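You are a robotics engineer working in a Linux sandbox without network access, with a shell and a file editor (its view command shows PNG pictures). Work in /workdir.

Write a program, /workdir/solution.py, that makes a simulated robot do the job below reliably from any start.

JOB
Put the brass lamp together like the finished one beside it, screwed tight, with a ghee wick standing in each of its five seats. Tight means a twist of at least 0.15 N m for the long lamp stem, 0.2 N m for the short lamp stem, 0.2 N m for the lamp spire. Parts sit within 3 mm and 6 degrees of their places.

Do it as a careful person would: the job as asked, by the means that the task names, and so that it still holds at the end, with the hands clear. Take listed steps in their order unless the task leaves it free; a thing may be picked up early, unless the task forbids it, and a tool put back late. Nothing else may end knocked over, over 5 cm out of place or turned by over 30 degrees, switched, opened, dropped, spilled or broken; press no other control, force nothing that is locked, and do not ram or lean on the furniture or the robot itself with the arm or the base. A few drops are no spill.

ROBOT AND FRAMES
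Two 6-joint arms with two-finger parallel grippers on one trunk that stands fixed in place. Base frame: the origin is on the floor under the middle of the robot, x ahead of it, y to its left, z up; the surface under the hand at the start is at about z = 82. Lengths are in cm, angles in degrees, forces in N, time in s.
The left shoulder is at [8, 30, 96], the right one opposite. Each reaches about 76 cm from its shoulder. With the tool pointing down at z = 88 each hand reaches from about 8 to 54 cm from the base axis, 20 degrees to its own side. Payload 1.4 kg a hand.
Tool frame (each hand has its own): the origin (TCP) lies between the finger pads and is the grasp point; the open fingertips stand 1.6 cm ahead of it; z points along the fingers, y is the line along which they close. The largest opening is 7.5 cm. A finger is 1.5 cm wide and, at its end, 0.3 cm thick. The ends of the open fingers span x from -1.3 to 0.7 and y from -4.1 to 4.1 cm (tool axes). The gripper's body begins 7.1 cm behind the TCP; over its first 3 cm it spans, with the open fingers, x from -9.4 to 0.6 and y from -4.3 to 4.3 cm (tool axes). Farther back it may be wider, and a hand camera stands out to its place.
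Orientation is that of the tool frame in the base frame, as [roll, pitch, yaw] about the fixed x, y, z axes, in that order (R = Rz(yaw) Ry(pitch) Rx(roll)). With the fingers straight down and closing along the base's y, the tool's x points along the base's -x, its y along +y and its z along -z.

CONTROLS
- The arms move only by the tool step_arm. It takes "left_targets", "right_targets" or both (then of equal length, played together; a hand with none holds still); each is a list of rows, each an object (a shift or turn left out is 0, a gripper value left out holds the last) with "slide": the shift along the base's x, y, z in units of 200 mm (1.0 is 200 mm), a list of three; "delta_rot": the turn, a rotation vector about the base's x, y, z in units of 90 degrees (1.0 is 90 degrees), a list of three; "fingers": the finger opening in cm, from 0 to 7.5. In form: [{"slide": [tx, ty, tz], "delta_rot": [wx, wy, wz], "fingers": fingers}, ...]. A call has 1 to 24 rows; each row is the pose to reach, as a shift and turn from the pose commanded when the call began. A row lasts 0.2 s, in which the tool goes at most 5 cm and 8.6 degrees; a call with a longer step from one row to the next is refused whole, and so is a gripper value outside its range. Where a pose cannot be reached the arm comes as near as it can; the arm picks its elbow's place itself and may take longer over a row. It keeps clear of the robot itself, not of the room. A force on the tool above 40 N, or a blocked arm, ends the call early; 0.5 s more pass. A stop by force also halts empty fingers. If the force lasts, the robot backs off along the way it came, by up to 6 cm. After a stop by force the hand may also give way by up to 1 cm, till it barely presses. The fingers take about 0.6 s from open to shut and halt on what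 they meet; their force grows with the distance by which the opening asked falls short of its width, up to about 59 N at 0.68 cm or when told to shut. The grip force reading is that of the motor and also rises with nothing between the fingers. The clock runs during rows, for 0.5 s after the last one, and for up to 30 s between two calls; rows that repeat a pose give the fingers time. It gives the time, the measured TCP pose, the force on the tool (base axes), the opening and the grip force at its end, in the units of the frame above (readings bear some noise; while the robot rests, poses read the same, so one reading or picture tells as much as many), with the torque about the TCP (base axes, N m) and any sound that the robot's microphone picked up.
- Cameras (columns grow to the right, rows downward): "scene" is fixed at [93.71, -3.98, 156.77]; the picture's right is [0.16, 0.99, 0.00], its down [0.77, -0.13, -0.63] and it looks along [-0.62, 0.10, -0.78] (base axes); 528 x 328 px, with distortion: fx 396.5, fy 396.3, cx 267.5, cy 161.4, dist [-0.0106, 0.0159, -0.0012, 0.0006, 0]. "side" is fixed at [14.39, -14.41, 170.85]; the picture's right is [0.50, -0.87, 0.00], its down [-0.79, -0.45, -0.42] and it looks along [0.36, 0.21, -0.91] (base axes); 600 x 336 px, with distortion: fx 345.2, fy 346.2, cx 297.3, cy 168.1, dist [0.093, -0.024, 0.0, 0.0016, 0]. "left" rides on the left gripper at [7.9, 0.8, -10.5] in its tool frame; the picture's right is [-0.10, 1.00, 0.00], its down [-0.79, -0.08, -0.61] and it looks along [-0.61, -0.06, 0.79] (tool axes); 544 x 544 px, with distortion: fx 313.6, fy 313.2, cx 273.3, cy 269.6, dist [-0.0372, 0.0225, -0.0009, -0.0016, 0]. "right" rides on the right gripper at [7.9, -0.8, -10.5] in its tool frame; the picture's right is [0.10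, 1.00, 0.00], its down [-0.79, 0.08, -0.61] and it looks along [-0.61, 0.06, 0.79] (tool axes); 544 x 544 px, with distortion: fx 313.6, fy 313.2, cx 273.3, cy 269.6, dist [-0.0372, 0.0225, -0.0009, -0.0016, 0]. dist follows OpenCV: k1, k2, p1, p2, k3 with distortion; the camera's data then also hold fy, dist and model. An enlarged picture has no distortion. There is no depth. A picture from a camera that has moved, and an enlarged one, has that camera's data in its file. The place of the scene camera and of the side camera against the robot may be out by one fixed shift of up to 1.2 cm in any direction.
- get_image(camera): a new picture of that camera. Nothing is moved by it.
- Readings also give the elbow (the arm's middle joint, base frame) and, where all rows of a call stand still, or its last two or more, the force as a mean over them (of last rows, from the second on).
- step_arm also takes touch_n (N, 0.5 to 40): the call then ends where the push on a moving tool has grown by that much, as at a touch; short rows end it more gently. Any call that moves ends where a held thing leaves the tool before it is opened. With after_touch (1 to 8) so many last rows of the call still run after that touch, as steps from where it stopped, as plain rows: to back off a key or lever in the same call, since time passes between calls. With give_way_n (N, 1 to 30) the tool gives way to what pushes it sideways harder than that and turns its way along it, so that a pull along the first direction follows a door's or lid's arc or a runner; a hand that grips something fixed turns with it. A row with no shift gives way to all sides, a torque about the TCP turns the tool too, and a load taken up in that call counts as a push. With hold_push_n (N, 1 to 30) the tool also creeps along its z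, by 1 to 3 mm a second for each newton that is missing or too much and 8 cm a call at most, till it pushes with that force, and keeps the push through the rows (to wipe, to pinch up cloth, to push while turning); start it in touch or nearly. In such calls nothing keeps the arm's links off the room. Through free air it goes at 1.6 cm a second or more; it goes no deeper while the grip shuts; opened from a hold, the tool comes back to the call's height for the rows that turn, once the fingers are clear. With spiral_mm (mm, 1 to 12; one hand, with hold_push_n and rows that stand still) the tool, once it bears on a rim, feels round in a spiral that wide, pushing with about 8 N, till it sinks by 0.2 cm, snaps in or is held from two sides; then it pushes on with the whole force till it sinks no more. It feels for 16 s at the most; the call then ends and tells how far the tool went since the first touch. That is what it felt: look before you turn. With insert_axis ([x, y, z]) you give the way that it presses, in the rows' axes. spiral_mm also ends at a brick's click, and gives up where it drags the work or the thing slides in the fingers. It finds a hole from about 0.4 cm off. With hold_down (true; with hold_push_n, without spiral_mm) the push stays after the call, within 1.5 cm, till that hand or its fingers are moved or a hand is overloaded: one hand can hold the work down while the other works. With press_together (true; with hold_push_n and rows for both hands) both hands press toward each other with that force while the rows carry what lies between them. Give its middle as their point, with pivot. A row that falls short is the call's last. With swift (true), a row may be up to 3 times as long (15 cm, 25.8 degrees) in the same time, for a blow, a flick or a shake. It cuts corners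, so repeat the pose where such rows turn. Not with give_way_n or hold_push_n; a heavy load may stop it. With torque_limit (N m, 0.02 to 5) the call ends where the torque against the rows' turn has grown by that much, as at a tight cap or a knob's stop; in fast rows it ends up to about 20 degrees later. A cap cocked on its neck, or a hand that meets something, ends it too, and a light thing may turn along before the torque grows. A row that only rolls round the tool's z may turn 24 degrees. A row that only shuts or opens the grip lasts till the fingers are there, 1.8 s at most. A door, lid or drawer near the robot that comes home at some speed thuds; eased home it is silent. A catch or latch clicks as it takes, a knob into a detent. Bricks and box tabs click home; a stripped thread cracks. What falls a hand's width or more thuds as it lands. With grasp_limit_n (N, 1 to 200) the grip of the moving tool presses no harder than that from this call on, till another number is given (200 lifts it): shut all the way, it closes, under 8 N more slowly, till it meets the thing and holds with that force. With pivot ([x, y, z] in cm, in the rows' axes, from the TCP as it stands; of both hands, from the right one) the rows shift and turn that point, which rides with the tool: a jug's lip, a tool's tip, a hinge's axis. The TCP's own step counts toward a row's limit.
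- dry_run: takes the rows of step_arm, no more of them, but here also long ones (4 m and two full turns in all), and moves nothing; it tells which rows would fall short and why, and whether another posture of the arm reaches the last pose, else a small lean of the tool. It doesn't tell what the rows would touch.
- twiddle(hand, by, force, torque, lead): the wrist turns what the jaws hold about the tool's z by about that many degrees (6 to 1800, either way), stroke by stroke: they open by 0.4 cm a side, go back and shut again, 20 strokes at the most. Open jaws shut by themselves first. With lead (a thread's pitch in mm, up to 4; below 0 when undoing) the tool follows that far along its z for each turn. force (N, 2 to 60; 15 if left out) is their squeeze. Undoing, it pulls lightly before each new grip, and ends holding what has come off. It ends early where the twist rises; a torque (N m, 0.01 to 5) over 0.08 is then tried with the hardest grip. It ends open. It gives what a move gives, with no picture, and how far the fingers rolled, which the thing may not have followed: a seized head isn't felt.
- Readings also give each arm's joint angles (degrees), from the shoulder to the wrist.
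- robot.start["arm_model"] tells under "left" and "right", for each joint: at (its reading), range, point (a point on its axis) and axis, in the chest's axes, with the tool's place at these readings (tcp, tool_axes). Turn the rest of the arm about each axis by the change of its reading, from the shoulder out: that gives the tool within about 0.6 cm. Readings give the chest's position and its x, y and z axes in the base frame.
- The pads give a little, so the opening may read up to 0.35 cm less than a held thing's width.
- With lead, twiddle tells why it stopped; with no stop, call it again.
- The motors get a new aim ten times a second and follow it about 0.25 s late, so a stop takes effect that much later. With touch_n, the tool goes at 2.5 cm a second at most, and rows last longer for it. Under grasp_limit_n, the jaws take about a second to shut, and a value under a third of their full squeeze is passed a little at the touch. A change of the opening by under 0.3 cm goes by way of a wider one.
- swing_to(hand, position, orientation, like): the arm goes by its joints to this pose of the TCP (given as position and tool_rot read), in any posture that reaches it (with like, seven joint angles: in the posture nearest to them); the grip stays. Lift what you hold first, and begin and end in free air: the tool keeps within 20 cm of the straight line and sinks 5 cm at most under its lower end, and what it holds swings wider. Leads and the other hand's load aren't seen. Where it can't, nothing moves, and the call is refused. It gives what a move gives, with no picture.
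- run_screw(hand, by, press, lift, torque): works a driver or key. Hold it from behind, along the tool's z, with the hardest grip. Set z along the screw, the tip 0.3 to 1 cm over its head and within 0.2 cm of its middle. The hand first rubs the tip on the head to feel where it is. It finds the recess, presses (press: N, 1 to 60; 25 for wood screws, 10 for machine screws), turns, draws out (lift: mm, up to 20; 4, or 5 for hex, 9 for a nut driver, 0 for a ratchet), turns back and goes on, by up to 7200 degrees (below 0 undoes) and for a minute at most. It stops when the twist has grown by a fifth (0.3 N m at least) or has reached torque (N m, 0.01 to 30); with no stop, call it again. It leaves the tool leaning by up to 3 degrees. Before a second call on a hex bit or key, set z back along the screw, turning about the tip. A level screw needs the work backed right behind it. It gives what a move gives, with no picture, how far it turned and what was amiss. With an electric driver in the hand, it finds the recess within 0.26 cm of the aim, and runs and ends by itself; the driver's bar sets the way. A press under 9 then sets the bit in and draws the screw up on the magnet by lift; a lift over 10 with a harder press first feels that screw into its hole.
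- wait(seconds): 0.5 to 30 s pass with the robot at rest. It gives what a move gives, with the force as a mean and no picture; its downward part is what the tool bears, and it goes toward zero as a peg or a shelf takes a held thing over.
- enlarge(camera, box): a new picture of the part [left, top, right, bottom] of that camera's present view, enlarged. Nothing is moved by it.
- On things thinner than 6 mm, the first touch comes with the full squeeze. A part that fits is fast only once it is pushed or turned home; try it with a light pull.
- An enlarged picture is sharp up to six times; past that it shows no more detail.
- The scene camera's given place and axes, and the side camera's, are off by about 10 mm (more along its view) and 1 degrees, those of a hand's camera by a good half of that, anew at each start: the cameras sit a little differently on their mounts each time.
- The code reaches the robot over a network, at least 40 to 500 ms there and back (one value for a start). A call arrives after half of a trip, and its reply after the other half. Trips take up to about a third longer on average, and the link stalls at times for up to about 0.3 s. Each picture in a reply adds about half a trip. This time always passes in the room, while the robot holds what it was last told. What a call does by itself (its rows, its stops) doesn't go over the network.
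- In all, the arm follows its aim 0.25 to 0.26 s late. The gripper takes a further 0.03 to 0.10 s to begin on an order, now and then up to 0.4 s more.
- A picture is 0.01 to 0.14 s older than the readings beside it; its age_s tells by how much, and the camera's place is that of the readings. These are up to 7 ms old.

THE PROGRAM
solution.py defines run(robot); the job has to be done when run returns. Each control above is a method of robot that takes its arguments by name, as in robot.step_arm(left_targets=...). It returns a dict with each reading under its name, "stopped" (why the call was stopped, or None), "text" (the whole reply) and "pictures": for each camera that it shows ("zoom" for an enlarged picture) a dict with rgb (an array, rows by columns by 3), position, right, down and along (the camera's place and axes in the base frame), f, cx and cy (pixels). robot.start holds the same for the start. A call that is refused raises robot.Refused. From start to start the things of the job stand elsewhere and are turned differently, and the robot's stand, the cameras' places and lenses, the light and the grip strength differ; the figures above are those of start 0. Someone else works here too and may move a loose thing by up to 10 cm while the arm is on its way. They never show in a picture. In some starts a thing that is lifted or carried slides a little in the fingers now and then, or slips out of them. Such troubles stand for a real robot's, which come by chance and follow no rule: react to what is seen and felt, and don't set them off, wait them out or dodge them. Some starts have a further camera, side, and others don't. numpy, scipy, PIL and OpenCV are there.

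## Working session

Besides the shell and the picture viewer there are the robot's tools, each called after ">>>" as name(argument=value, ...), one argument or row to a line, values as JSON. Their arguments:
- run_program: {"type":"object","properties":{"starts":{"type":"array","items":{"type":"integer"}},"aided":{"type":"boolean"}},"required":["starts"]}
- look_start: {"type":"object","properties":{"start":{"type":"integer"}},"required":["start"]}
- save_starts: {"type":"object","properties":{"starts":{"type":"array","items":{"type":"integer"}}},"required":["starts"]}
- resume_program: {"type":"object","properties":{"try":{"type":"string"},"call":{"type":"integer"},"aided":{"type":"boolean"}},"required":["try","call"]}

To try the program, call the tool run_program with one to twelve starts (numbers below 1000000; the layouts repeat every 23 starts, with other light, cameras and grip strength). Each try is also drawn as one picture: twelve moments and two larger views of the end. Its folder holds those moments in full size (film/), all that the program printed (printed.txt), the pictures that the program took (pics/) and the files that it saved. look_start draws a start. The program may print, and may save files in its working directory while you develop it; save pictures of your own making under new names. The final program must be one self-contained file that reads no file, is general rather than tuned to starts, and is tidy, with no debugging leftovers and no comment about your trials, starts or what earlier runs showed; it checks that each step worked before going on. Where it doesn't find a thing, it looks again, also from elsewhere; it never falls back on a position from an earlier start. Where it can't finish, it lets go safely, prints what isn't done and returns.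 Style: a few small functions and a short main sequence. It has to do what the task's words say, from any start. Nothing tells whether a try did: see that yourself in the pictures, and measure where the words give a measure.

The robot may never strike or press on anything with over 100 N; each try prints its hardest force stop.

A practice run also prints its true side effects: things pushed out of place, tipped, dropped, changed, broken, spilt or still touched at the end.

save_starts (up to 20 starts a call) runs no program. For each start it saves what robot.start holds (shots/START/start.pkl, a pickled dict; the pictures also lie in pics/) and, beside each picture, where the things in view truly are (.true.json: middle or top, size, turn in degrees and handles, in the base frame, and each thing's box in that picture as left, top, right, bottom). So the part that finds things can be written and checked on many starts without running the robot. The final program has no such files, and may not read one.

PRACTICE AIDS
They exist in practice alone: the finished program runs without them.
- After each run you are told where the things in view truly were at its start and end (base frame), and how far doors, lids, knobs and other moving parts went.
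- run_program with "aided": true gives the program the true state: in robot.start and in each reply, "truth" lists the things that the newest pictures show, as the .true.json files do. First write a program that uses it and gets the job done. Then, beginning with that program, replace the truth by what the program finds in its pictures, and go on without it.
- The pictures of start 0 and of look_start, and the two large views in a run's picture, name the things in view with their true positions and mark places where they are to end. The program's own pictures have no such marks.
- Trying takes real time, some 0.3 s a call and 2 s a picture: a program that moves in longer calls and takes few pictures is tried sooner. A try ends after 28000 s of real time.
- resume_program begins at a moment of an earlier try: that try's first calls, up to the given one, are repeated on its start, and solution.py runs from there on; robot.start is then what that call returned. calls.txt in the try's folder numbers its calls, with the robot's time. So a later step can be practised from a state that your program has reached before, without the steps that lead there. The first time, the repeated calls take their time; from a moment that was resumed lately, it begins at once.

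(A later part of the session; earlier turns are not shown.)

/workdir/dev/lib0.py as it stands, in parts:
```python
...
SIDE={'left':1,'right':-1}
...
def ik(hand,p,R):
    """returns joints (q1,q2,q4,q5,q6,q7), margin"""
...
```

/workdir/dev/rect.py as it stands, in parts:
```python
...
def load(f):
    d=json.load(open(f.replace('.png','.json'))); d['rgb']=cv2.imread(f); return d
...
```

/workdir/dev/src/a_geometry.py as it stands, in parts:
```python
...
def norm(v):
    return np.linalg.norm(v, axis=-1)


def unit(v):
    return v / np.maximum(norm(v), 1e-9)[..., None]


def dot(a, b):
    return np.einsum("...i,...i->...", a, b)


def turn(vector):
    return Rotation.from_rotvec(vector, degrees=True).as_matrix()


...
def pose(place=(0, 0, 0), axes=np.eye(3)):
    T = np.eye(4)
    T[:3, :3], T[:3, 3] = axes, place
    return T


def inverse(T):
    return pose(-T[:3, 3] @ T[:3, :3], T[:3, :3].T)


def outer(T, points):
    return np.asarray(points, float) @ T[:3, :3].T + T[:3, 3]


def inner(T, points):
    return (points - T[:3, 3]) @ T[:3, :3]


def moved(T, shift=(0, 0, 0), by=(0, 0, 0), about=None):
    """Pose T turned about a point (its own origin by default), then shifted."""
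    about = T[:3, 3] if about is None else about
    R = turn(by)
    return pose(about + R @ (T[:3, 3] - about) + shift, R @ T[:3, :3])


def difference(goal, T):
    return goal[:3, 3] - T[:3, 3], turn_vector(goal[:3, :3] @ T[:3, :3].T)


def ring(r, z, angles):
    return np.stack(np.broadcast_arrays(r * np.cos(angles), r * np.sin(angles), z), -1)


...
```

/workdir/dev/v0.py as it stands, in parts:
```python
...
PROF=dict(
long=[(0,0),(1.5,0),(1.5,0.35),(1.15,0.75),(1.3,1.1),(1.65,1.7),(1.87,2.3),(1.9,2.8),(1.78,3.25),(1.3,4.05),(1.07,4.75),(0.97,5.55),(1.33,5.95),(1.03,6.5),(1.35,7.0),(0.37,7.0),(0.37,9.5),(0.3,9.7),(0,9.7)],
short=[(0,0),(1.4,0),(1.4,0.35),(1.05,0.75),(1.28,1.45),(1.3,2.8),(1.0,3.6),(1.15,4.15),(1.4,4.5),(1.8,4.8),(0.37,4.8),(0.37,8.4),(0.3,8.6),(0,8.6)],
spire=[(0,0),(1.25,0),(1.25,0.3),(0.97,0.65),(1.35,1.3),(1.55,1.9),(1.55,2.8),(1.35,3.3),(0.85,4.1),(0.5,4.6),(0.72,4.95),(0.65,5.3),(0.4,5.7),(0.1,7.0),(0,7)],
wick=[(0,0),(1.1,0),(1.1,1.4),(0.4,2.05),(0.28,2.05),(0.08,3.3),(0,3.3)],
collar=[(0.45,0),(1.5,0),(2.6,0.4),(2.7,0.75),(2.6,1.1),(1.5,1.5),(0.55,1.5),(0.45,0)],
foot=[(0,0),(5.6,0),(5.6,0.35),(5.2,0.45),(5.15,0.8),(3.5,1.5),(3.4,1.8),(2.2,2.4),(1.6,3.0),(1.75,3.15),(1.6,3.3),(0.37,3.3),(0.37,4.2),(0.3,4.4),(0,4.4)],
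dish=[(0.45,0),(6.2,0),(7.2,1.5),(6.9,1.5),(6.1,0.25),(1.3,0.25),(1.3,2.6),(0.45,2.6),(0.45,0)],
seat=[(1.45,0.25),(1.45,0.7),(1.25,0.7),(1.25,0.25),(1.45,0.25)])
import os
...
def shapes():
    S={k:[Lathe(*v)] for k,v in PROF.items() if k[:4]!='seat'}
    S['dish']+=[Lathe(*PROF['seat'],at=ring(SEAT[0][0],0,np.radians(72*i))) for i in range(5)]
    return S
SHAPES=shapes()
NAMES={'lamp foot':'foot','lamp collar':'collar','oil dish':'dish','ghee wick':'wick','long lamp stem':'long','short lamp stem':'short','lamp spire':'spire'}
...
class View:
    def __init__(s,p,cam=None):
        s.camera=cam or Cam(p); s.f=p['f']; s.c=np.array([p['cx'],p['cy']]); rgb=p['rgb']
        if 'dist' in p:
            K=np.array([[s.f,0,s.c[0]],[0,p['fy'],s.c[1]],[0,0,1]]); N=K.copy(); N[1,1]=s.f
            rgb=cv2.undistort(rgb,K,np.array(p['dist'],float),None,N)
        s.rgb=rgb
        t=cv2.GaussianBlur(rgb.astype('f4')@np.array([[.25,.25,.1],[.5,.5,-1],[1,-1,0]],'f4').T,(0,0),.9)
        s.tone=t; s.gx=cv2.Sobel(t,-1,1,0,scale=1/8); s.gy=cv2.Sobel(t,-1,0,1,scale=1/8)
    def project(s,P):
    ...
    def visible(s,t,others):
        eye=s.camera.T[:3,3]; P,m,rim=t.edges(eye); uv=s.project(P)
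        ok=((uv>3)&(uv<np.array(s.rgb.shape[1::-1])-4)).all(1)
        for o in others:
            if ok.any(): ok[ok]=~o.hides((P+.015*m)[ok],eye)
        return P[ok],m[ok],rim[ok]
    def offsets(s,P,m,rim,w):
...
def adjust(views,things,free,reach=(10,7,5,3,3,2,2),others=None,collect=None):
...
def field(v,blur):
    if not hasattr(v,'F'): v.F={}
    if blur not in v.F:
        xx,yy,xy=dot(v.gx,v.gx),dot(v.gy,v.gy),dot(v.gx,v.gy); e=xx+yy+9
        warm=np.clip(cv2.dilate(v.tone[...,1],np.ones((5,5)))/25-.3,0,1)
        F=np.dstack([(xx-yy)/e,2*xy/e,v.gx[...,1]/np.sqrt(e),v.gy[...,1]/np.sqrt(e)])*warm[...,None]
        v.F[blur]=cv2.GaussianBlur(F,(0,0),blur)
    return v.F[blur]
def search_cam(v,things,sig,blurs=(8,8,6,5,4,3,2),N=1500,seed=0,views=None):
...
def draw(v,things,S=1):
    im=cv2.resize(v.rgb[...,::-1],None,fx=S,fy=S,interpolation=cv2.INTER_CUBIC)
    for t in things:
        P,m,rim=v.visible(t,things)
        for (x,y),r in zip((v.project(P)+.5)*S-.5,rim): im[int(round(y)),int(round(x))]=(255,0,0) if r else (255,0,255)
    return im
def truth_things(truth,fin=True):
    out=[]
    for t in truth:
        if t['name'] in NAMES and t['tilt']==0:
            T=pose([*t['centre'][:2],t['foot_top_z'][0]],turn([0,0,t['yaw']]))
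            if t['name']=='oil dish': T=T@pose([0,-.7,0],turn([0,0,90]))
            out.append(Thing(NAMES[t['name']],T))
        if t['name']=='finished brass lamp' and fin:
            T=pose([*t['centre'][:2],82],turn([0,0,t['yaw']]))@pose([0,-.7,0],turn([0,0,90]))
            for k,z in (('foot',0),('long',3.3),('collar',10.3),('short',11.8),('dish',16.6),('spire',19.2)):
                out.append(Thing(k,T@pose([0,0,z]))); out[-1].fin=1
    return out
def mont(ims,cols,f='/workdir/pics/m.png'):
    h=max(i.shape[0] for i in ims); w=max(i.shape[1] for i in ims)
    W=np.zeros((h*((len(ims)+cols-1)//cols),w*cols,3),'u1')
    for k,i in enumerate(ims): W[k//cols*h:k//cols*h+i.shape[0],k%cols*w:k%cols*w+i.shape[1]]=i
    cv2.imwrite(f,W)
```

View /workdir/pics/m.png

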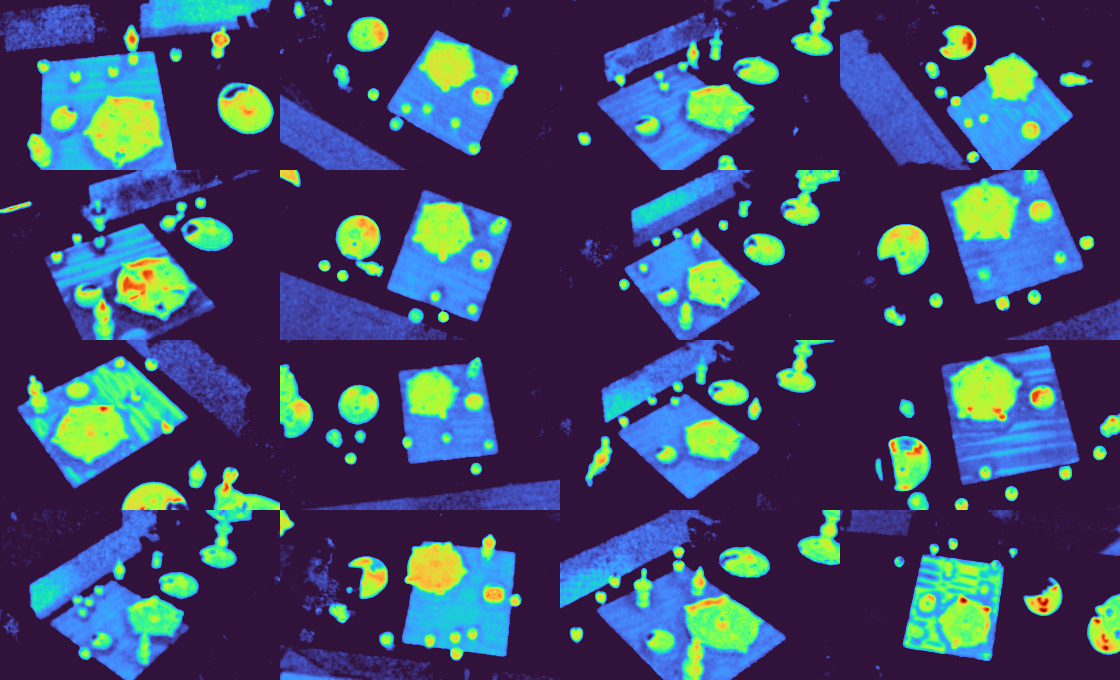

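```bash
cd /workdir/dev; cat >> src/a_geometry.py <<'E'


class Wire:
    """A thin edge through the given points; outward is away from inside."""

    def __init__(self, points, inside):
        points = np.array(points, float)
        length = np.r_[0, np.cumsum(norm(np.diff(points, axis=0)))]
        self.points = np.stack([np.interp(np.arange(0, length[-1], 0.15), length, x) for x in points.T], 1)
        self.along, self.inside = np.gradient(self.points, axis=0), np.array(inside, float)

    def edges(self, eye):
        across = unit(np.cross(self.along, eye - self.points))
        across *= np.sign(dot(across, self.points - self.inside).sum())
        return self.points, across, np.ones(len(across), bool)

    def hides(self, points, eye):
        return np.zeros(len(points), bool)
E
python3 - <<'E'
s=open('v0.py').read()
s=s.replace("pose([0,-.7,0],turn([0,0,90]))","pose([0,.7,0],turn([0,0,-90]))")
s=s.replace("dish=[(0.45,0),(6.2,0),(7.2,1.5),(6.9,1.5),(6.1,0.25),","dish=[(0.45,0),(6.1,0),(6.9,1.5),(6.6,1.5),(6.0,0.25),")
s=s.replace("""    return S
""","""    a=np.arange(0,361.); d=abs((a+36)%72-36); rr,zz=PROF['dish'][2]
    for i in range(5):
        a=np.arange(-13,13.1); S['dish'].append(Wire(ring(rr+1.45*np.exp(-(a/6.3)**2),zz+.03,np.radians(a+72*i)),[0,0,zz]))
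    return S
""")
s=s.replace("""        t=cv2.GaussianBlur(rgb.astype('f4')@np.array([[.25,.25,.1],[.5,.5,-1],[1,-1,0]],'f4').T,(0,0),.9)
""","""        r,g,b=cv2.GaussianBlur(rgb.astype('f4'),(0,0),.9).transpose(2,0,1)
        y=(g-b)/(r+25); s.gold=np.clip((y-np.maximum(.08,.8*(r-g)/(r+25))+np.maximum(y-.3,0)-.04)/.24,0,1)
        t=np.dstack([.2*(r+g+b),.5*(r+g)-b,r-g])
""")
s=s.replace("""        F=np.dstack([(xx-yy)/e,2*xy/e,v.gx[...,1]/np.sqrt(e),v.gy[...,1]/np.sqrt(e)])*warm[...,None]
        v.F[blur]=cv2.GaussianBlur(F,(0,0),blur)""","""        F=cv2.GaussianBlur(np.dstack([(xx-yy)/e,2*xy/e])*warm[...,None],(0,0),blur)
        G=cv2.GaussianBlur(v.gold,(0,0),blur); G=np.dstack(np.gradient(G)[::-1])*blur*2.5
        v.F[blur]=np.dstack([F,G/np.sqrt(dot(G,G)+.15)[...,None]])""")
s=s.replace("im[int(round(y)),int(round(x))]=(255,0,0) if r else (255,0,255)","cv2.circle(im,(int(x*8),int(y*8)),6,(255,0,0) if r else (255,0,255),-1,cv2.LINE_AA,3)")
open('v0.py','w').write(s)
E
cat > t3.py <<'E'
from v0 import *
import time
OUT=[]
for run in ('006_start0','006_start13'):
    L=pickle.load(open(f'../runs/{run}/log.pkl','rb')); th=truth_things(L['start']['truth'])
    for e in L['log']:
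        if e['tag'] not in('pose',): continue
        h=e['cam']; v=View(e['pic']); T0=v.camera.T.copy(); t0=time.time()
        sc=search_cam(v,th,[.5,.5,.5,3,3,3],blurs=(8,8,6,4,3,2))
        obs=adjust([v],th,{v.camera:[1,1,1,3,3,3]},reach=(5,3,2,2))
        d,w=difference(v.camera.T,T0)
        tool=pose(e['now'][h+'_position'],Rotation.from_euler('xyz',e['now'][h+'_tool_rot'],degrees=True).as_matrix())
        R=tool[:3,:3]; tt=v.camera.T@inverse(T0)@tool
        print(run,h,'%.2f %.2f'%(sc,np.concatenate([o[5] for o in obs]).mean()),'dtcp',tt[:3,3]-tool[:3,3],'w',w,'| tool: d',(tt[:3,3]-tool[:3,3])@R,'w',w@R,np.round(np.delete(e['now'][h+'_joint angles'],2)).astype(int),'%.1f'%(time.time()-t0))
        OUT.append((run,h,e['now'],T0,v.camera.T,e['pic'],sc))
pickle.dump(OUT,open('poses.pkl','wb'))
E
python3 t3.py | cut -c10-
```

```text
0 right 0.54 0.18 dtcp [ 0.52  0.52 -0.1 ] w [ 0.48 -2.92  0.37] | tool: d [-0.69  0.19  0.23] w [ 0.95 -2.77 -0.56] [32 24 72 74 90  2] 0.8
0 right 0.68 0.19 dtcp [ 0.37  0.8  -0.11] w [ 0.88 -2.96  0.37] | tool: d [-0.83 -0.07  0.31] w [ 2.32 -1.84 -0.94] [ 32  22  77  71  82 -37] 0.7
0 right 0.76 0.26 dtcp [0.32 0.21 0.  ] w [ 0.02 -2.69  0.51] | tool: d [-0.23  0.31  0.07] w [-0.99 -2.54 -0.25] [ 33  20  77  73 102  50] 0.5
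0 right 0.70 0.20 dtcp [0.4  0.49 0.28] w [ 0.47 -2.99  0.06] | tool: d [-0.66  0.24  0.04] w [ 0.87 -2.85 -0.52] [35 24 76 52 94  5] 0.6
0 right 0.81 0.18 dtcp [0.03 0.28 0.79] w [ 0.78 -2.86 -0.31] | tool: d [-0.74  0.23 -0.32] w [ 0.7  -2.85 -0.48] [ 35   7 111   7  94   3] 0.6
0 right 0.87 0.24 dtcp [0.06 0.85 0.59] w [ 0.68 -2.88  0.12] | tool: d [-0.99  0.16  0.28] w [ 1.56 -1.4  -2.1 ] [ 25  15  95  32  54 -37] 0.6
0 right 0.84 0.23 dtcp [-0.13  0.27  0.99] w [ 0.24 -1.45  0.4 ] | tool: d [-0.62  0.24 -0.79] w [-0.7  -1.34  0.19] [ 44  20  87  42 130  47] 0.4
0 right 0.76 0.18 dtcp [0.01 0.59 0.66] w [ 0.57 -3.    0.1 ] | tool: d [-0.67  0.5  -0.26] w [ 0.64 -2.89 -0.75] [36 12 86 38 95  4] 0.6
0 right 0.67 0.21 dtcp [0.3  0.53 0.4 ] w [ 0.79 -3.11  0.17] | tool: d [-0.6   0.39 -0.1 ] w [ 0.2  -3.19 -0.34] [ 40 -12 117  45 100  17] 0.7
0 right 0.78 0.16 dtcp [0.09 0.45 0.65] w [ 0.2  -2.68 -0.06] | tool: d [-0.67  0.35 -0.26] w [ 0.86 -2.43 -0.76] [29 37 67 32 90  0] 0.4
0 right 0.76 0.21 dtcp [0.55 0.45 0.34] w [-0.19 -2.79  0.5 ] | tool: d [-0.75  0.23 -0.02] w [ 0.84 -2.55 -0.94] [20 22 81 52 90  0] 0.5
0 right 0.78 0.23 dtcp [0.32 0.71 0.34] w [ 0.15 -3.11  0.41] | tool: d [-0.84 -0.05  0.16] w [ 2.12 -1.24 -1.95] [ 14  19  83  56  62 -50] 0.7
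0 left 0.65 0.23 dtcp [ 0.61  1.23 -0.66] w [ 2.51  3.98 -0.27] | tool: d [0.2  1.37 0.63] w [-0.16  4.7   0.29] [32 22 75 72 90  2] 0.5
0 left 0.54 0.20 dtcp [ 0.51  1.03 -0.86] w [ 2.24  4.59 -0.31] | tool: d [0.97 0.83 0.64] w [ 3.52  3.67 -0.57] [ 32  22  76  71  81 -37] 0.5
0 left 0.72 0.19 dtcp [ 0.49  1.58 -0.64] w [ 3.27  4.05 -0.43] | tool: d [-0.78  1.33  0.88] w [-4.14  2.76  1.58] [ 32  20  77  73 102  50] 0.6
0 left 0.59 0.21 dtcp [ 0.77  1.43 -1.23] w [ 3.08  4.26 -0.31] | tool: d [0.63 1.63 1.06] w [-0.4   5.22  0.58] [35 23 76 51 93  5] 0.5
0 left 0.80 0.21 dtcp [ 1.07  1.34 -2.16] w [ 3.21  4.53 -0.59] | tool: d [1.62 1.69 1.46] w [0.2  5.53 0.74] [ 36   7 110   8  95   3] 0.5
0 left 0.71 0.22 dtcp [ 0.65  0.54 -1.38] w [ 1.71  5.08 -0.67] | tool: d [1.3  0.76 0.59] w [ 3.33  2.96 -3.06] [ 25  15  95  32  53 -37] 0.5
0 left 0.81 0.17 dtcp [ 0.65  1.95 -1.28] w [ 4.63  2.83 -1.44] | tool: d [0.24 1.74 1.66] w [-2.28  1.62  4.87] [ 45  20  86  42 130  47] 0.4
0 left 0.83 0.26 dtcp [ 0.81  1.16 -1.64] w [ 3.36  4.23 -0.82] | tool: d [1.05 1.4  1.26] w [-0.03  5.34  1.19] [36 12 86 37 95  4] 0.5
0 left 0.60 0.21 dtcp [ 0.93  1.34 -1.15] w [ 3.58  3.6  -0.56] | tool: d [0.24 1.58 1.2 ] w [-1.51  4.62  1.56] [ 40 -11 118  44 100  16] 0.5
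0 left 0.94 0.22 dtcp [ 0.81  1.25 -1.88] w [ 2.89  4.58 -1.12] | tool: d [1.28 1.49 1.38] w [0.62 5.41 0.98] [33 42 58 35 93  2] 0.4
0 left 0.69 0.19 dtcp [ 0.34  0.79 -1.19] w [ 1.77  4.46 -0.46] | tool: d [0.44 0.86 1.11] w [0.05 4.79 0.48] [21 22 80 54 90  1] 0.5
0 left 0.70 0.23 dtcp [ 0.3   0.24 -0.92] w [ 0.74  5.3  -0.61] | tool: d [0.63 0.36 0.69] w [ 4.24  2.49 -2.19] [ 14  19  84  55  62 -51] 0.5
13 right 0.69 0.21 dtcp [-0.12  0.68 -0.57] w [ 1.74 -0.69 -0.07] | tool: d [-0.13  0.65  0.6 ] w [-1.16 -1.45  0.27] [32 24 72 74 90  3] 0.7
13 right 0.74 0.22 dtcp [-0.34  0.72 -0.52] w [ 1.5  -0.64  0.15] | tool: d [-0.42  0.56  0.64] w [ 0.06 -1.63 -0.18] [ 32  21  77  70  81 -37] 0.8
13 right 0.82 0.26 dtcp [ 0.03  0.75 -0.38] w [ 1.46 -0.47 -0.2 ] | tool: d [0.31 0.72 0.32] w [-1.43  0.05  0.6 ] [ 32  20  76  74 102  51] 0.5
13 right 0.79 0.22 dtcp [ 0.03  0.69 -0.35] w [ 1.39 -0.47  0.45] | tool: d [-0.14  0.59  0.47] w [-1.07 -1.09  0.11] [35 24 76 51 94  5] 0.6
13 right 0.69 0.18 dtcp [-0.21  0.74  0.06] w [ 0.87 -1.    0.8 ] | tool: d [-0.15  0.74  0.13] w [-0.8  -1.3  -0.27] [ 36   7 111   8  94   3] 0.6
13 right 0.86 0.23 dtcp [-0.38  0.75  0.05] w [ 1.26 -0.96  0.95] | tool: d [-0.44  0.56  0.45] w [-0.34 -1.48 -1.05] [ 25  15  94  32  54 -37] 0.6
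13 right 0.94 0.24 dtcp [ 0.14  0.65 -0.17] w [0.99 0.36 0.66] | tool: d [0.15 0.66 0.1 ] w [-1.06  0.59  0.25] [ 45  20  87  41 130  47] 0.4
13 right 0.78 0.20 dtcp [-0.21  0.94 -0.1 ] w [ 1.07 -0.68  1.  ] | tool: d [-0.13  0.93  0.26] w [-1.13 -1.13 -0.29] [36 12 86 38 95  4] 0.6
13 right 0.76 0.25 dtcp [-0.14  0.87 -0.25] w [ 1.64 -0.6   0.54] | tool: d [-0.01  0.87  0.31] w [-1.42 -1.13  0.22] [ 40 -12 118  44  99  17] 0.7
13 right 0.86 0.19 dtcp [-0.17  0.82 -0.19] w [ 0.97 -0.34  0.72] | tool: d [-0.05  0.8   0.32] w [-0.99 -0.78 -0.04] [38 33 73 30 96  6] 0.4
13 right 0.83 0.26 dtcp [ 0.03  0.82 -0.21] w [ 0.95 -0.94  0.46] | tool: d [-0.19  0.76  0.32] w [-0.71 -1.21 -0.16] [21 22 82 52 91  1] 0.4
13 right 0.82 0.24 dtcp [-0.25  0.77 -0.08] w [ 1.29 -1.4   0.53] | tool: d [-0.48  0.5   0.43] w [ 0.42 -1.69 -0.93] [ 14  19  82  56  62 -51] 0.7
13 left 0.81 0.23 dtcp [ 0.48 -0.03 -0.76] w [-0.11  0.87  1.74] | tool: d [-0.28  0.22  0.83] w [ 0.19  0.7  -1.81] [31 23 73 73 90  2] 0.5
13 left 0.67 0.20 dtcp [ 0.21 -0.14 -0.78] w [0.37 1.49 1.59] | tool: d [-0.01  0.15  0.81] w [ 0.85  0.86 -1.85] [ 32  22  76  71  81 -37] 0.4
13 left 0.90 0.22 dtcp [ 0.69  0.34 -0.76] w [-0.46  0.17  1.57] | tool: d [-0.54  0.1   0.93] w [-0.05  0.31 -1.62] [ 32  20  77  73 102  51] 0.5
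13 left 0.87 0.23 dtcp [ 0.51 -0.04 -0.51] w [-0.    1.04  1.38] | tool: d [-0.14  0.21  0.68] w [-0.27  0.91 -1.44] [35 23 76 51 93  5] 0.4
13 left 0.92 0.19 dtcp [ 0.77  0.13 -0.51] w [-1.06  2.    0.39] | tool: d [0.05 0.5  0.78] w [ 0.82  1.18 -1.79] [ 36   7 111   8  94   3] 0.4
13 left 1.04 0.25 dtcp [ 0.03 -0.44 -0.65] w [-0.27  1.93  0.67] | tool: d [ 0.22 -0.1   0.75] w [ 0.7   0.25 -1.92] [ 25  15  94  32  54 -37] 0.4
13 left 0.86 0.19 dtcp [ 0.95  0.5  -0.47] w [-1.08  0.36  0.52] | tool: d [-0.31  0.25  1.11] w [ 0.21  0.61 -1.07] [ 45  20  88  41 131  47] 0.4
13 left 1.00 0.24 dtcp [ 0.74 -0.15 -0.48] w [-0.67  2.07  0.38] | tool: d [-0.18  0.23  0.84] w [ 0.89  1.47 -1.38] [36 13 85 38 95  5] 0.4
13 left 0.82 0.25 dtcp [ 0.71 -0.11 -0.61] w [-0.48  1.09  1.28] | tool: d [-0.29  0.15  0.88] w [ 0.05  0.84 -1.53] [ 39 -11 117  44  99  16] 0.5
13 left 0.97 0.21 dtcp [ 0.66 -0.18 -0.67] w [-1.03  1.8   0.36] | tool: d [-0.    0.16  0.94] w [ 1.03  1.07 -1.5 ] [32 25 85 26 92  2] 0.4
13 left 0.75 0.19 dtcp [ 0.49 -0.08 -0.79] w [-0.67  1.11  1.2 ] | tool: d [-0.11  0.1   0.92] w [ 0.42  0.82 -1.51] [21 22 82 52 90  0] 0.4
13 left 0.81 0.22 dtcp [ 0.16 -0.53 -0.55] w [0.08 2.06 1.  ] | tool: d [-0.13 -0.04  0.77] w [ 0.97  0.8  -1.92] [ 14  20  82  57  61 -50] 0.4
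```

```bash
cd /workdir/dev; cat > t4.py <<'E'
import v0
from v0 import *
import glob
OUT=pickle.load(open('poses.pkl','rb'))
scenes=[]
for run in ('006_start0','006_start13'):
    L=pickle.load(open(f'../runs/{run}/log.pkl','rb')); th=truth_things(L['start']['truth']); vs=[]
    for o in OUT:
        if o[0]==run: v=View(o[5]); v.camera.T=o[4]; v.name='pose'; v.o=o; vs.append(v)
    last={}
    for i,e in enumerate(L['log']):
        if e['tag']=='fixed' and 'dist' in e['pic']:
            v=View(e['pic']); search_cam(v,th,[.7,.7,.7,1,1,1],blurs=(5,4,3,2,1.5)); adjust([v],th,{v.camera:[1,1,1,1,1,1]},reach=(3,2,2)); last=v.camera
        elif e['tag']=='fixed': v=View(e['pic'],last); v.name='fixed'; vs.append(v)
        elif e['tag']=='dish':
            v=View(L['log'][i+1]['pic']); search_cam(v,th,[.5,.5,.5,3,3,3]); adjust([v],th,{v.camera:[1,1,1,3,3,3]},reach=(5,3,2,2))
            v=View(e['pic'],v.camera); v.name='dish'; vs.append(v)
    scenes.append((th,vs))
th=truth_things(json.load(open('../shots/6/pics/000_scene.true.json'))['things']); vs=[]
def ld(n):
    f=glob.glob(f'../runs/005_start6/pics/{n:03d}_*.png')[0]; d=json.load(open(f[:-3]+'json')); d['rgb']=cv2.imread(f)[...,::-1].copy(); return d
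for full,zs in ((8,[9,15,18]),(24,[25,26]),(34,[35,36,37]),(42,[43,44])):
    v=View(ld(full)); T0=v.camera.T.copy(); print(search_cam(v,th,[.5,.5,.5,3,3,3],N=4000)); adjust([v],th,{v.camera:[1,1,1,3,3,3]},reach=(5,3,2,2)); print(difference(v.camera.T,T0))
    v.name='full'; vs.append(v)
    for z in zs:
        u=View(ld(z),v.camera if z not in(15,18) else None); u.name=str(z)
        if z in(15,18): u.camera.T=u.camera.T@inverse(T0)@v.camera.T; search_cam(u,th,[.2,.2,.2,.5,.5,.5])
        vs.append(u)
scenes.append((th,vs))
P0={k:np.array(v,float) for k,v in PROF.items()}
idx={}; n=0; sig=[]
def add(k,s):
    global n
    idx[k]=n; n+=len(s); sig.extend(s)
for th,vs in scenes:
    for v in vs:
        v.F={}
        if v.camera not in idx: add(v.camera,[1,1,1,2,2,2])
    first=None
    for t in th:
        if hasattr(t,'fin') and first: idx[t]=idx[first]; continue
        if hasattr(t,'fin'): first=t
        s=.2 if (t.kind=='dish' or hasattr(t,'fin')) else .01
        add(t,[s,s,1e-4,1e-4,1e-4,2 if s>.1 else 1e-4])
for k,p in P0.items():
    s=np.full(p.shape,.06 if k not in('foot','dish','seat','seatr','collar') else .15); s[p[:,0]==0,0]=1e-5; s[p[:,1]==0,1]=1e-5
    if k[:4]!='seat': s[p[:,1]==p[:,1].max(),1]=1e-5
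    add(k,s.ravel())
sig=np.array(sig); x=np.zeros(n)
for w in (6,5,4,4,3,3,2,2,2):
    H=np.diag(sig**-2.); g=-x/sig**2; tot=[]
    for k,p in P0.items():
        for i in range(len(p)-1):
            for c in (0,1):
                pairs=[(i,i+1)] if p[i,c]==p[i+1,c] else []
                if i==0 and (p[0]==p[-1]).all(): pairs.append((0,len(p)-1))
                for a,b in pairs:
                    j=np.zeros(n); j[idx[k]+2*a+c]=1e3; j[idx[k]+2*b+c]=-1e3; nz=np.flatnonzero(j); H[np.ix_(nz,nz)]+=np.outer(j[nz],j[nz]); g-=j*(j@x)
    for th,vs in scenes:
        for v in vs:
            for t in th:
                P,m,rim=v.visible(t,th)
                if len(P)<8: continue
                ww=w if v.name in('pose','full') else 2*w if v.name!='fixed' else w+1
                off,wt,scale=v.offsets(P,m,rim,ww); wt=wt/(1+(off/(.35*ww))**2)*np.where(rim,1,.5); tot.append(wt); wt=wt/ww**2*4
                cols=[];J=[]
                for o,sg in ((t,1),(v.camera,-1)):
                    cols+=range(idx[o],idx[o]+6); J.append(sg*np.c_[m,np.radians(np.cross(P-o.T[:3,3],m))])
                q=inner(t.T,P); ml=m@t.T[:3,:3]; Jk={}; used=np.zeros(len(P),bool)
                for li,l in enumerate(v0.SHAPES[t.kind][:6]):
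                    k=t.kind if li==0 else 'seat'; qq=q-l.at; rz=np.c_[norm(qq[:,:2]),qq[:,2]]
                    sh=np.clip(dot(rz[:,None]-l.start,l.span)/dot(l.span,l.span),0,1); ds=norm(rz[:,None]-l.start-sh[...,None]*l.span); b=ds.argmin(1); i=np.flatnonzero(ds.min(1)<1e-4); b=b[i]; s_=sh[i,b]
                    m2=np.c_[dot(ml[:,:2],unit(qq[:,:2])),ml[:,2]]; A=Jk.setdefault(k,np.zeros((len(P),len(l.profile),2)))
                    A[i,b]+=(1-s_)[:,None]*m2[i]; A[i,b+1]+=s_[:,None]*m2[i]; used[i]=True
                    if li: Jk.setdefault('seatr',np.zeros((len(P),1,2)))[i,0,0]=ml[i]@unit(l.at)
                for k,A in Jk.items(): cols+=range(idx[k],idx[k]+A[0].size); J.append(A.reshape(len(P),-1))
                J=np.hstack(J)*scale[:,None]; wt=wt*np.where(used,1,.1)
                H[np.ix_(cols,cols)]+=J.T@(J*wt[:,None]); g[cols]+=J.T@(off*wt)
    st=np.linalg.solve(H,g); x+=st
    for k,i in idx.items():
        if isinstance(k,str): PROF[k]=(P0[k]+x[i:i+P0[k].size].reshape(-1,2)).round(3).tolist()
        else: k.T=moved(k.T,st[i:i+3],st[i+3:i+6])
    v0.SEAT=PROF['seatr']; v0.SHAPES=v0.shapes(); print(w,np.concatenate(tot).mean(),flush=True)
for k,p in PROF.items(): print(k,[(round(a,2),round(b,2)) for a,b in p])
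json.dump(PROF,open('prof_new.json','w'))
pickle.dump([(*v.o[:4],v.camera.T,*v.o[5:]) for th,vs in scenes for v in vs if v.name=='pose'],open('poses2.pkl','wb'))
mont([draw(v,th) for th,vs in scenes for v in vs if v.name in('25','35','18','37')]+[draw(v,th) for th,vs in scenes for v in vs if v.name in('dish',)][::2],3)
E
sed -i 's/^seat=\[(1.45,0.25)/seatr=[(4.4,0)],seat=[(1.45,0.25)/' v0.py; time python3 t4.py
```

```text
0.38496314698850376
(array([-0.23,  0.  , -0.72]), array([-0.75,  0.06,  0.22]))
0.5672734894052087
(array([-0.55,  0.02, -0.51]), array([-1.31,  2.7 ,  1.52]))
0.5866097792130505
(array([-0.34, -0.5 , -0.21]), array([ 2.05,  2.26, -0.39]))
0.4904535789753557
(array([-0.09, -0.8 , -0.11]), array([ 1.  ,  2.77, -0.35]))
6 0.3407713768029796
5 0.3541303453100238
4 0.3398631324911603
4 0.34669824642857094
3 0.32274069053917565
3 0.3251671721559953
2 0.28059627166944756
2 0.28423928676586374
2 0.2864849210692944
long [(0.0, -0.0), (1.47, -0.0), (1.47, 0.29), (1.14, 0.8), (1.26, 1.18), (1.68, 1.77), (1.82, 2.3), (1.86, 2.83), (1.75, 3.21), (1.28, 4.06), (1.04, 4.76), (0.94, 5.6), (1.32, 5.91), (0.95, 6.6), (1.4, 6.95), (0.37, 6.95), (0.37, 9.5), (0.23, 9.7), (0.0, 9.7)]
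short [(-0.0, 0.0), (1.37, 0.0), (1.37, 0.33), (1.03, 0.72), (1.27, 1.45), (1.26, 2.75), (0.96, 3.56), (1.18, 4.13), (1.44, 4.46), (1.8, 4.71), (0.38, 4.71), (0.38, 8.31), (0.23, 8.6), (-0.0, 8.6)]
spire [(-0.0, 0.0), (1.24, 0.0), (1.24, 0.32), (0.89, 0.69), (1.32, 1.38), (1.52, 1.98), (1.52, 2.87), (1.35, 3.28), (0.83, 4.08), (0.54, 4.63), (0.73, 5.04), (0.65, 5.3), (0.41, 5.76), (0.08, 7.0), (-0.0, 7.0)]
wick [(-0.0, 0.0), (1.07, 0.0), (1.07, 1.32), (0.38, 1.98), (0.3, 1.98), (0.1, 3.3), (-0.0, 3.3)]
collar [(0.51, 0.0), (1.63, -0.0), (2.55, 0.3), (2.64, 0.56), (2.59, 1.1), (1.22, 1.5), (0.59, 1.5), (0.51, 0.0)]
foot [(-0.0, 0.0), (5.57, 0.0), (5.58, 0.31), (5.1, 0.08), (5.12, 0.84), (3.41, 1.3), (3.28, 1.63), (1.99, 2.12), (1.66, 3.01), (1.61, 3.14), (1.62, 3.12), (0.38, 3.12), (0.38, 4.14), (0.2, 4.4), (-0.0, 4.4)]
dish [(0.43, -0.0), (5.73, 0.0), (6.93, 1.64), (6.59, 1.64), (6.01, 0.64), (1.23, 0.64), (1.23, 2.6), (0.43, 2.6), (0.43, -0.0)]
seatr [(4.59, 0.0)]
seat [(1.35, 0.33), (1.35, 0.92), (1.34, 0.92), (1.34, 0.33), (1.35, 0.33)]
real	0m41.087s
user	1m6.614s
sys	0m1.543s
```

View /workdir/pics/m.png

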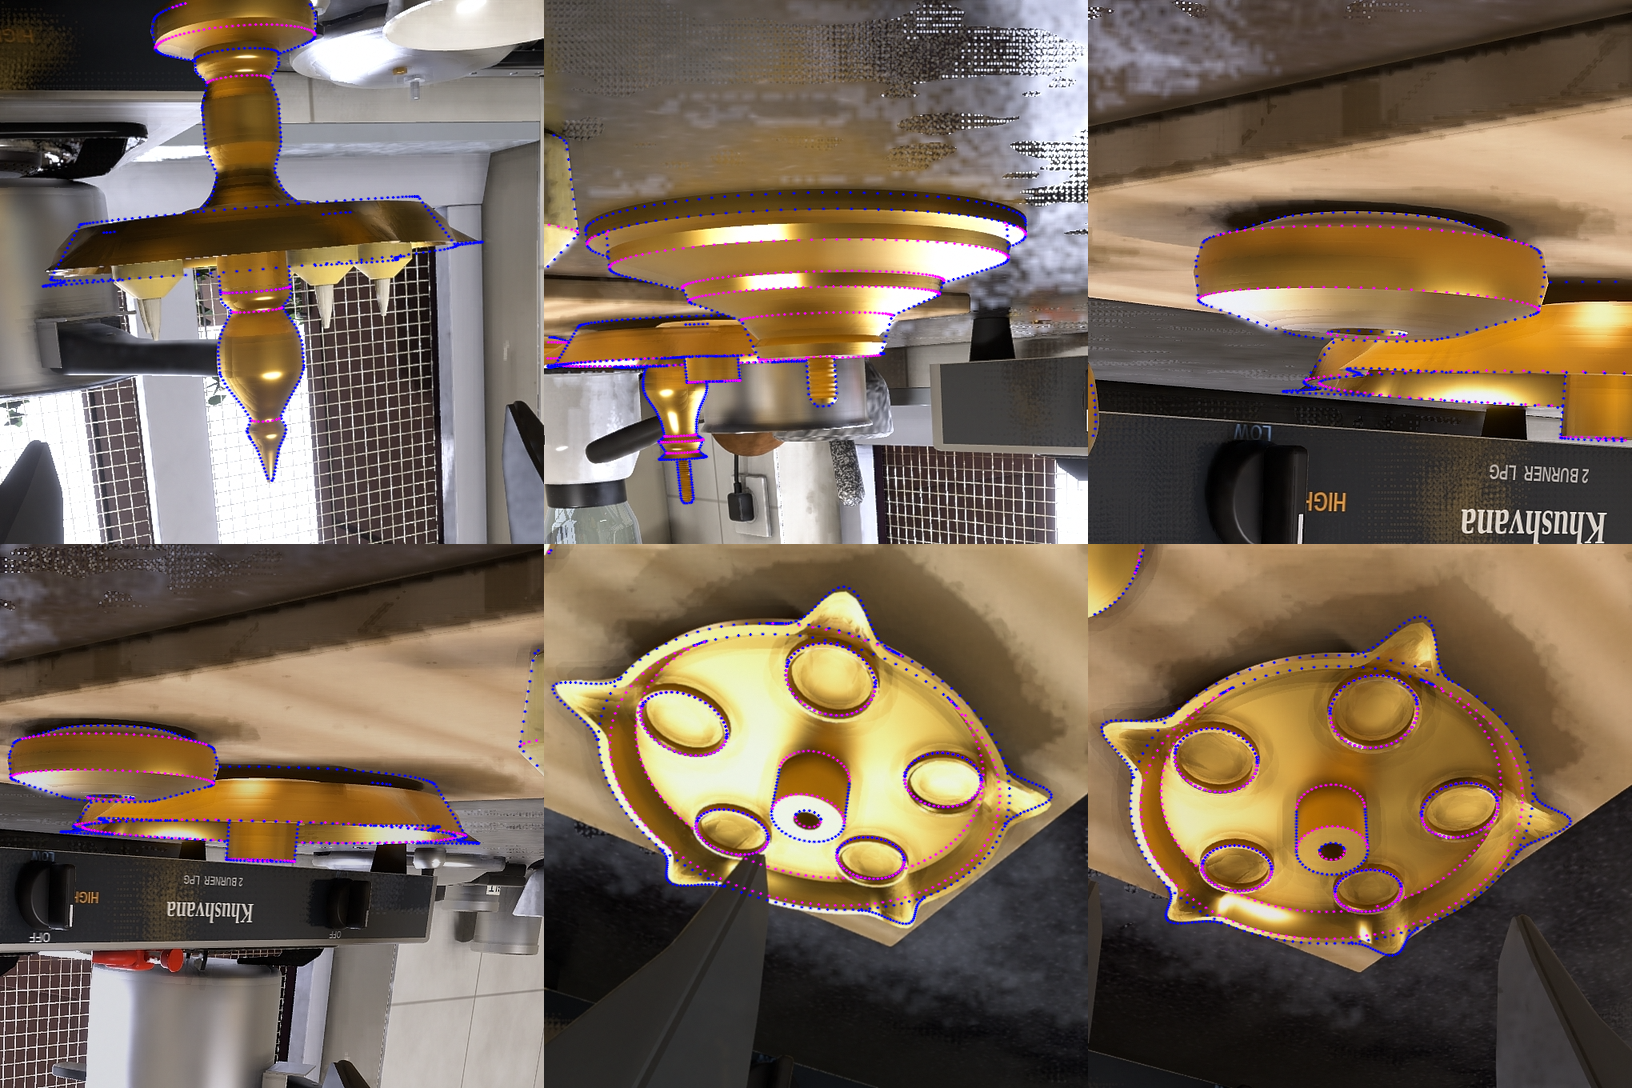

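```bash
cd /workdir/dev; python3 - <<'E'
import json
P=json.load(open('prof_new.json'))
for k in P: P[k]=[[abs(round(a,2)),abs(round(b,2))] for a,b in P[k]]
P['foot']=[(0,0),(5.58,0),(5.58,0.33),(5.2,0.42),(5.12,0.84),(3.41,1.3),(3.28,1.65),(2.05,2.15),(1.5,2.85),(1.65,3.15),(0.38,3.15),(0.38,4.15),(0.26,4.4),(0,4.4)]
P['dish']=[(0.43,0),(5.0,0),(6.2,0.35),(6.93,1.6),(6.6,1.6),(6.0,0.6),(1.23,0.6),(1.23,2.6),(0.43,2.6),(0.43,0)]
P['seat']=[(1.46,0.6),(1.46,0.92),(1.27,0.92),(1.27,0.6),(1.46,0.6)]
P['collar']=[(0.5,0),(1.3,0),(2.56,0.36),(2.67,0.75),(2.57,1.12),(1.3,1.5),(0.58,1.5),(0.5,0)]
json.dump(P,open('prof.json','w'))
E
sed -i "s/('long',3.3),('collar',10.3),('short',11.8),('dish',16.6),('spire',19.2)/('long',3.2),('collar',10.22),('short',11.74),('dish',16.56),('spire',19.18)/; s/rr+1.45\*np.exp(-(a\/6.3)\*\*2),zz+.03/rr+1.38*np.exp(-(a\/6.3)**2),zz+.03/" v0.py; sed -i "s/else .15)/else .1)/; s/for w in (6,5,4,4,3,3,2,2,2)/for w in (4,4,3,3,2,2,2,2)/" t4.py; python3 t4.py | tail -9
cat > t5.py <<'E'
from v0 import *
from scipy.optimize import least_squares
OUT=pickle.load(open('poses2.pkl','rb'))
from lib0 import ik,SIDE
def fk(h,q):
    T=pose([6,30*SIDE[h],96],turn([0,0,q[0]]))@pose([2,0,0],turn([0,q[1],0]))@pose([0,0,26.4],turn([0,q[2],0]))@pose([-6,0,24.5],turn([0,q[3],0]))@pose([0,0,7.4],turn([-q[4],0,0]))@pose([0,0,0],turn([0,0,q[5]]))@pose([4.4,0,16.63])
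    return T
for run in ('006_start0','006_start13'):
  for h in ('left','right'):
    D=[]
    for o in OUT:
        if o[:2]==(run,h):
            tool=pose(o[2][h+'_position'],Rotation.from_euler('xyz',o[2][h+'_tool_rot'],degrees=True).as_matrix())
            q=ik(h,tool[:3,3],tool[:3,:3])[0]
            assert abs(fk(h,q)-tool).max()<.02,(fk(h,q),tool)
            D.append((q,inverse(tool)@o[3],o[4],tool))
    def res(x,raw=False):
        r=[]
        for q,M,T,tool in D:
            rr=norm(tool[:2,3]-[6,30*SIDE[h]])/10-4.5
            P=fk(h,q+x[:6]+np.r_[0,x[12]*rr,0,0,0,0])@pose(x[6:9],turn(x[9:12]))
            r.append(np.concatenate(difference(T@inverse(M),P)))
        r=np.array(r)
        return r if raw else np.r_[(r/[.05,.05,.05,.15,.15,.15]).ravel(),x/np.r_[[3]*6,[.5]*3,[.6]*3,1e-3]]
    s=least_squares(res,np.zeros(13)); print(run,h,s.x,'rms',res(s.x,1).std(0))
    if run=='006_start0' and h=='left':print(res(s.x,1))
E
python3 t5.py
```

```text
long [(0.0, -0.0), (1.47, -0.0), (1.47, 0.3), (1.15, 0.86), (1.27, 1.23), (1.69, 1.81), (1.81, 2.31), (1.86, 2.84), (1.77, 3.2), (1.28, 4.09), (1.04, 4.78), (0.93, 5.63), (1.31, 5.92), (0.93, 6.71), (1.4, 6.97), (0.37, 6.97), (0.37, 9.51), (0.24, 9.7), (-0.0, 9.7)]
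short [(-0.0, 0.0), (1.37, 0.0), (1.37, 0.31), (1.04, 0.72), (1.27, 1.45), (1.26, 2.73), (0.97, 3.54), (1.17, 4.14), (1.44, 4.46), (1.8, 4.71), (0.39, 4.71), (0.39, 8.28), (0.23, 8.6), (-0.0, 8.6)]
spire [(0.0, 0.0), (1.24, 0.0), (1.24, 0.32), (0.88, 0.69), (1.36, 1.45), (1.52, 2.04), (1.52, 2.88), (1.35, 3.27), (0.83, 4.08), (0.57, 4.58), (0.73, 5.05), (0.65, 5.3), (0.39, 5.8), (0.09, 7.0), (-0.0, 7.0)]
wick [(-0.0, 0.0), (1.07, 0.0), (1.07, 1.32), (0.39, 1.97), (0.3, 1.97), (0.1, 3.3), (-0.0, 3.3)]
collar [(0.5, 0.0), (1.53, -0.0), (2.55, 0.33), (2.65, 0.58), (2.59, 1.11), (1.34, 1.5), (0.59, 1.5), (0.5, -0.0)]
foot [(-0.0, 0.0), (5.58, 0.0), (5.58, 0.3), (5.1, 0.15), (5.1, 0.83), (3.41, 1.28), (3.27, 1.61), (2.04, 2.08), (1.68, 2.92), (1.59, 3.12), (0.38, 3.12), (0.38, 4.12), (0.19, 4.4), (0.0, 4.4)]
dish [(0.43, -0.0), (4.19, 0.0), (6.35, 0.65), (6.92, 1.65), (6.59, 1.65), (6.01, 0.65), (1.23, 0.65), (1.24, 2.6), (0.43, 2.6), (0.43, -0.0)]
seatr [(4.62, 0.0)]
seat [(1.37, 0.59), (1.37, 0.94), (1.35, 0.94), (1.35, 0.59), (1.37, 0.59)]
006_start0 left [ 0.93  2.83 -2.12  4.56  0.53  1.36 -0.79  0.26  0.32  0.88 -0.44  0.03 -0.  ] rms [0.15 0.26 0.31 0.23 0.24 0.25]
[[ 0.15  0.11  0.34  0.2  -0.35  0.24]
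 [ 0.29  0.44  0.2  -0.06 -0.26  0.28]
 [ 0.21 -0.23  0.24  0.39  0.17  0.24]
 [ 0.03  0.16  0.15  0.27 -0.02  0.18]
 [-0.01  0.14 -0.59  0.13  0.34 -0.18]
 [-0.01  0.04 -0.01 -0.11  0.46 -0.26]
 [ 0.24  0.1  -0.07 -0.1   0.02 -0.5 ]
 [-0.24 -0.1  -0.25  0.25  0.04 -0.28]
 [ 0.25  0.28 -0.58  0.   -0.13 -0.09]
 [ 0.   -0.41  0.28  0.22  0.33 -0.31]
 [-0.   -0.42  0.13 -0.06 -0.17  0.05]
 [ 0.12 -0.2   0.21 -0.51  0.08  0.11]]
006_start0 right [ 0.95 -1.57  2.1  -2.8  -0.85 -0.18 -0.3  -0.16  0.16  0.61 -0.64  0.01  0.  ] rms [0.11 0.13 0.17 0.24 0.1  0.22]
006_start13 left [ 0.07  0.12  0.17  0.29  0.43 -1.42 -0.41 -0.08  0.78  0.47  0.31 -0.05  0.  ] rms [0.08 0.09 0.06 0.19 0.12 0.19]
006_start13 right [ 0.12 -1.18  1.58 -1.81  1.23 -0.08  0.02  0.28  0.56  0.3  -0.02 -0.03  0.  ] rms [0.06 0.09 0.12 0.2  0.11 0.21]
```

```bash
cd /workdir/dev; python3 - <<'E'
s=open('t5.py').read()
i=s.index('    def res')
s=s[:i]+'''    def res(x,raw=False):
        r=[]
        for q,M,T,tool in D:
            rr=norm(tool[:2,3]-[6,30*SIDE[h]])/10-4.5
            P=moved(fk(h,q+x[:6]+np.r_[0,x[18]*rr,0,0,0,0]+x[19:25]*(q-[0,20,90,45,0,0])/100),x[12:15],x[15:18],np.array([6,30*SIDE[h],90.]))@pose(x[6:9],turn(x[9:12]))
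            r.append(np.concatenate(difference(T@inverse(M),P)))
        r=np.array(r)
        return r if raw else np.r_[(r/[.05,.05,.05,.15,.15,.15]).ravel(),x/pri]
    for name,pri in (('basexyz',np.r_[[3]*6,[.5]*3,[.6]*3,[1.5]*3,[1e-3]*10]),('+baserot',np.r_[[3]*6,[.5]*3,[.6]*3,[1.5]*3,[1]*3,[1e-3]*7]),('+scale',np.r_[[3]*6,[.5]*3,[.6]*3,[1.5]*3,[1]*3,[1]*7])):
        s=least_squares(res,np.zeros(25)); print(run[4:],h,name,s.x[pri>.01].round(1),'rms',res(s.x,1).std(0))
'''
open('t5.py','w').write(s)
E
python3 t5.py
```

```text
start0 left basexyz [-0.1 -0.   0.6  5.   0.2  0.5 -0.5  0.2  0.1  0.1 -0.7  0.   2.   0.  -0.4] rms [0.08 0.1  0.09 0.24 0.11 0.25]
start0 left +baserot [-0.1  0.7  0.5  4.9 -0.3  0.2 -0.5  0.2  0.2  0.2 -0.6 -0.   2.1  0.2 -0.4  0.2 -0.9 -0. ] rms [0.08 0.09 0.08 0.2  0.12 0.16]
start0 left +scale [-0.1  0.5  0.9  5.  -0.2  0.2 -0.4  0.2  0.3  0.1 -0.6 -0.   2.3  0.1 -0.4 -0.  -1.2 -0.   0.   0.  -0.3 -0.9 -1.2 -0.2 -0.1] rms [0.06 0.09 0.07 0.11 0.12 0.16]
start0 right basexyz [ 0.4 -0.1  0.4 -2.7 -0.9 -0.6 -0.5 -0.2  0.3  0.2 -0.5 -0.  -1.  -0.   0. ] rms [0.1  0.09 0.06 0.13 0.1  0.21]
start0 right +baserot [ 0.3 -0.1  0.3 -2.7 -0.5 -0.3 -0.5 -0.2  0.3  0.2 -0.5  0.  -1.  -0.2  0.1 -0.5 -0.2  0. ] rms [0.11 0.08 0.03 0.12 0.09 0.15]
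start0 right +scale [ 0.8  0.4  0.2 -2.9 -0.4 -0.3 -0.3 -0.2  0.3  0.2 -0.4  0.  -1.  -0.3  0.2 -0.4 -0.6  0.1 -0.  -1.4 -0.8 -1.  -0.9 -0.  -0.3] rms [0.07 0.06 0.03 0.08 0.08 0.14]
start13 left basexyz [-0.1 -0.4  0.6  0.4  0.4 -1.6 -0.4 -0.1  0.7  0.3  0.3 -0.1  0.4  0.  -0.1] rms [0.07 0.08 0.05 0.22 0.12 0.19]
start13 left +baserot [-0.1  0.1  0.5  0.3  0.  -1.8 -0.4 -0.1  0.8  0.3  0.4 -0.1  0.4  0.2 -0.1  0.2 -0.6 -0. ] rms [0.07 0.07 0.04 0.2  0.12 0.14]
start13 left +scale [-0.3  0.4  0.1  0.9  0.  -1.8 -0.3 -0.1  0.8  0.3  0.4 -0.1  0.5  0.1 -0.3 -0.  -0.9 -0.   0.  -0.4  0.4 -0.1 -0.7 -0.3  0.1] rms [0.05 0.08 0.03 0.15 0.09 0.14]
start13 right basexyz [-0.2 -0.2  0.5 -1.7  1.2 -0.3 -0.1  0.3  0.6  0.1  0.  -0.  -0.6 -0.1  0. ] rms [0.06 0.07 0.07 0.15 0.11 0.2 ]
start13 right +baserot [-0.2 -0.3  0.4 -1.7  1.7 -0.  -0.1  0.2  0.6  0.1  0.1 -0.  -0.6 -0.3  0.1 -0.6 -0.3 -0. ] rms [0.06 0.07 0.05 0.12 0.11 0.11]
start13 right +scale [-0.   0.   0.3 -1.5  1.7 -0.  -0.1  0.2  0.7  0.1  0.1 -0.  -0.5 -0.2 -0.1 -0.3 -0.7 -0.   0.1 -0.4  0.2 -0.1 -0.4 -0.3  0.1] rms [0.05 0.06 0.03 0.05 0.07 0.11]
```

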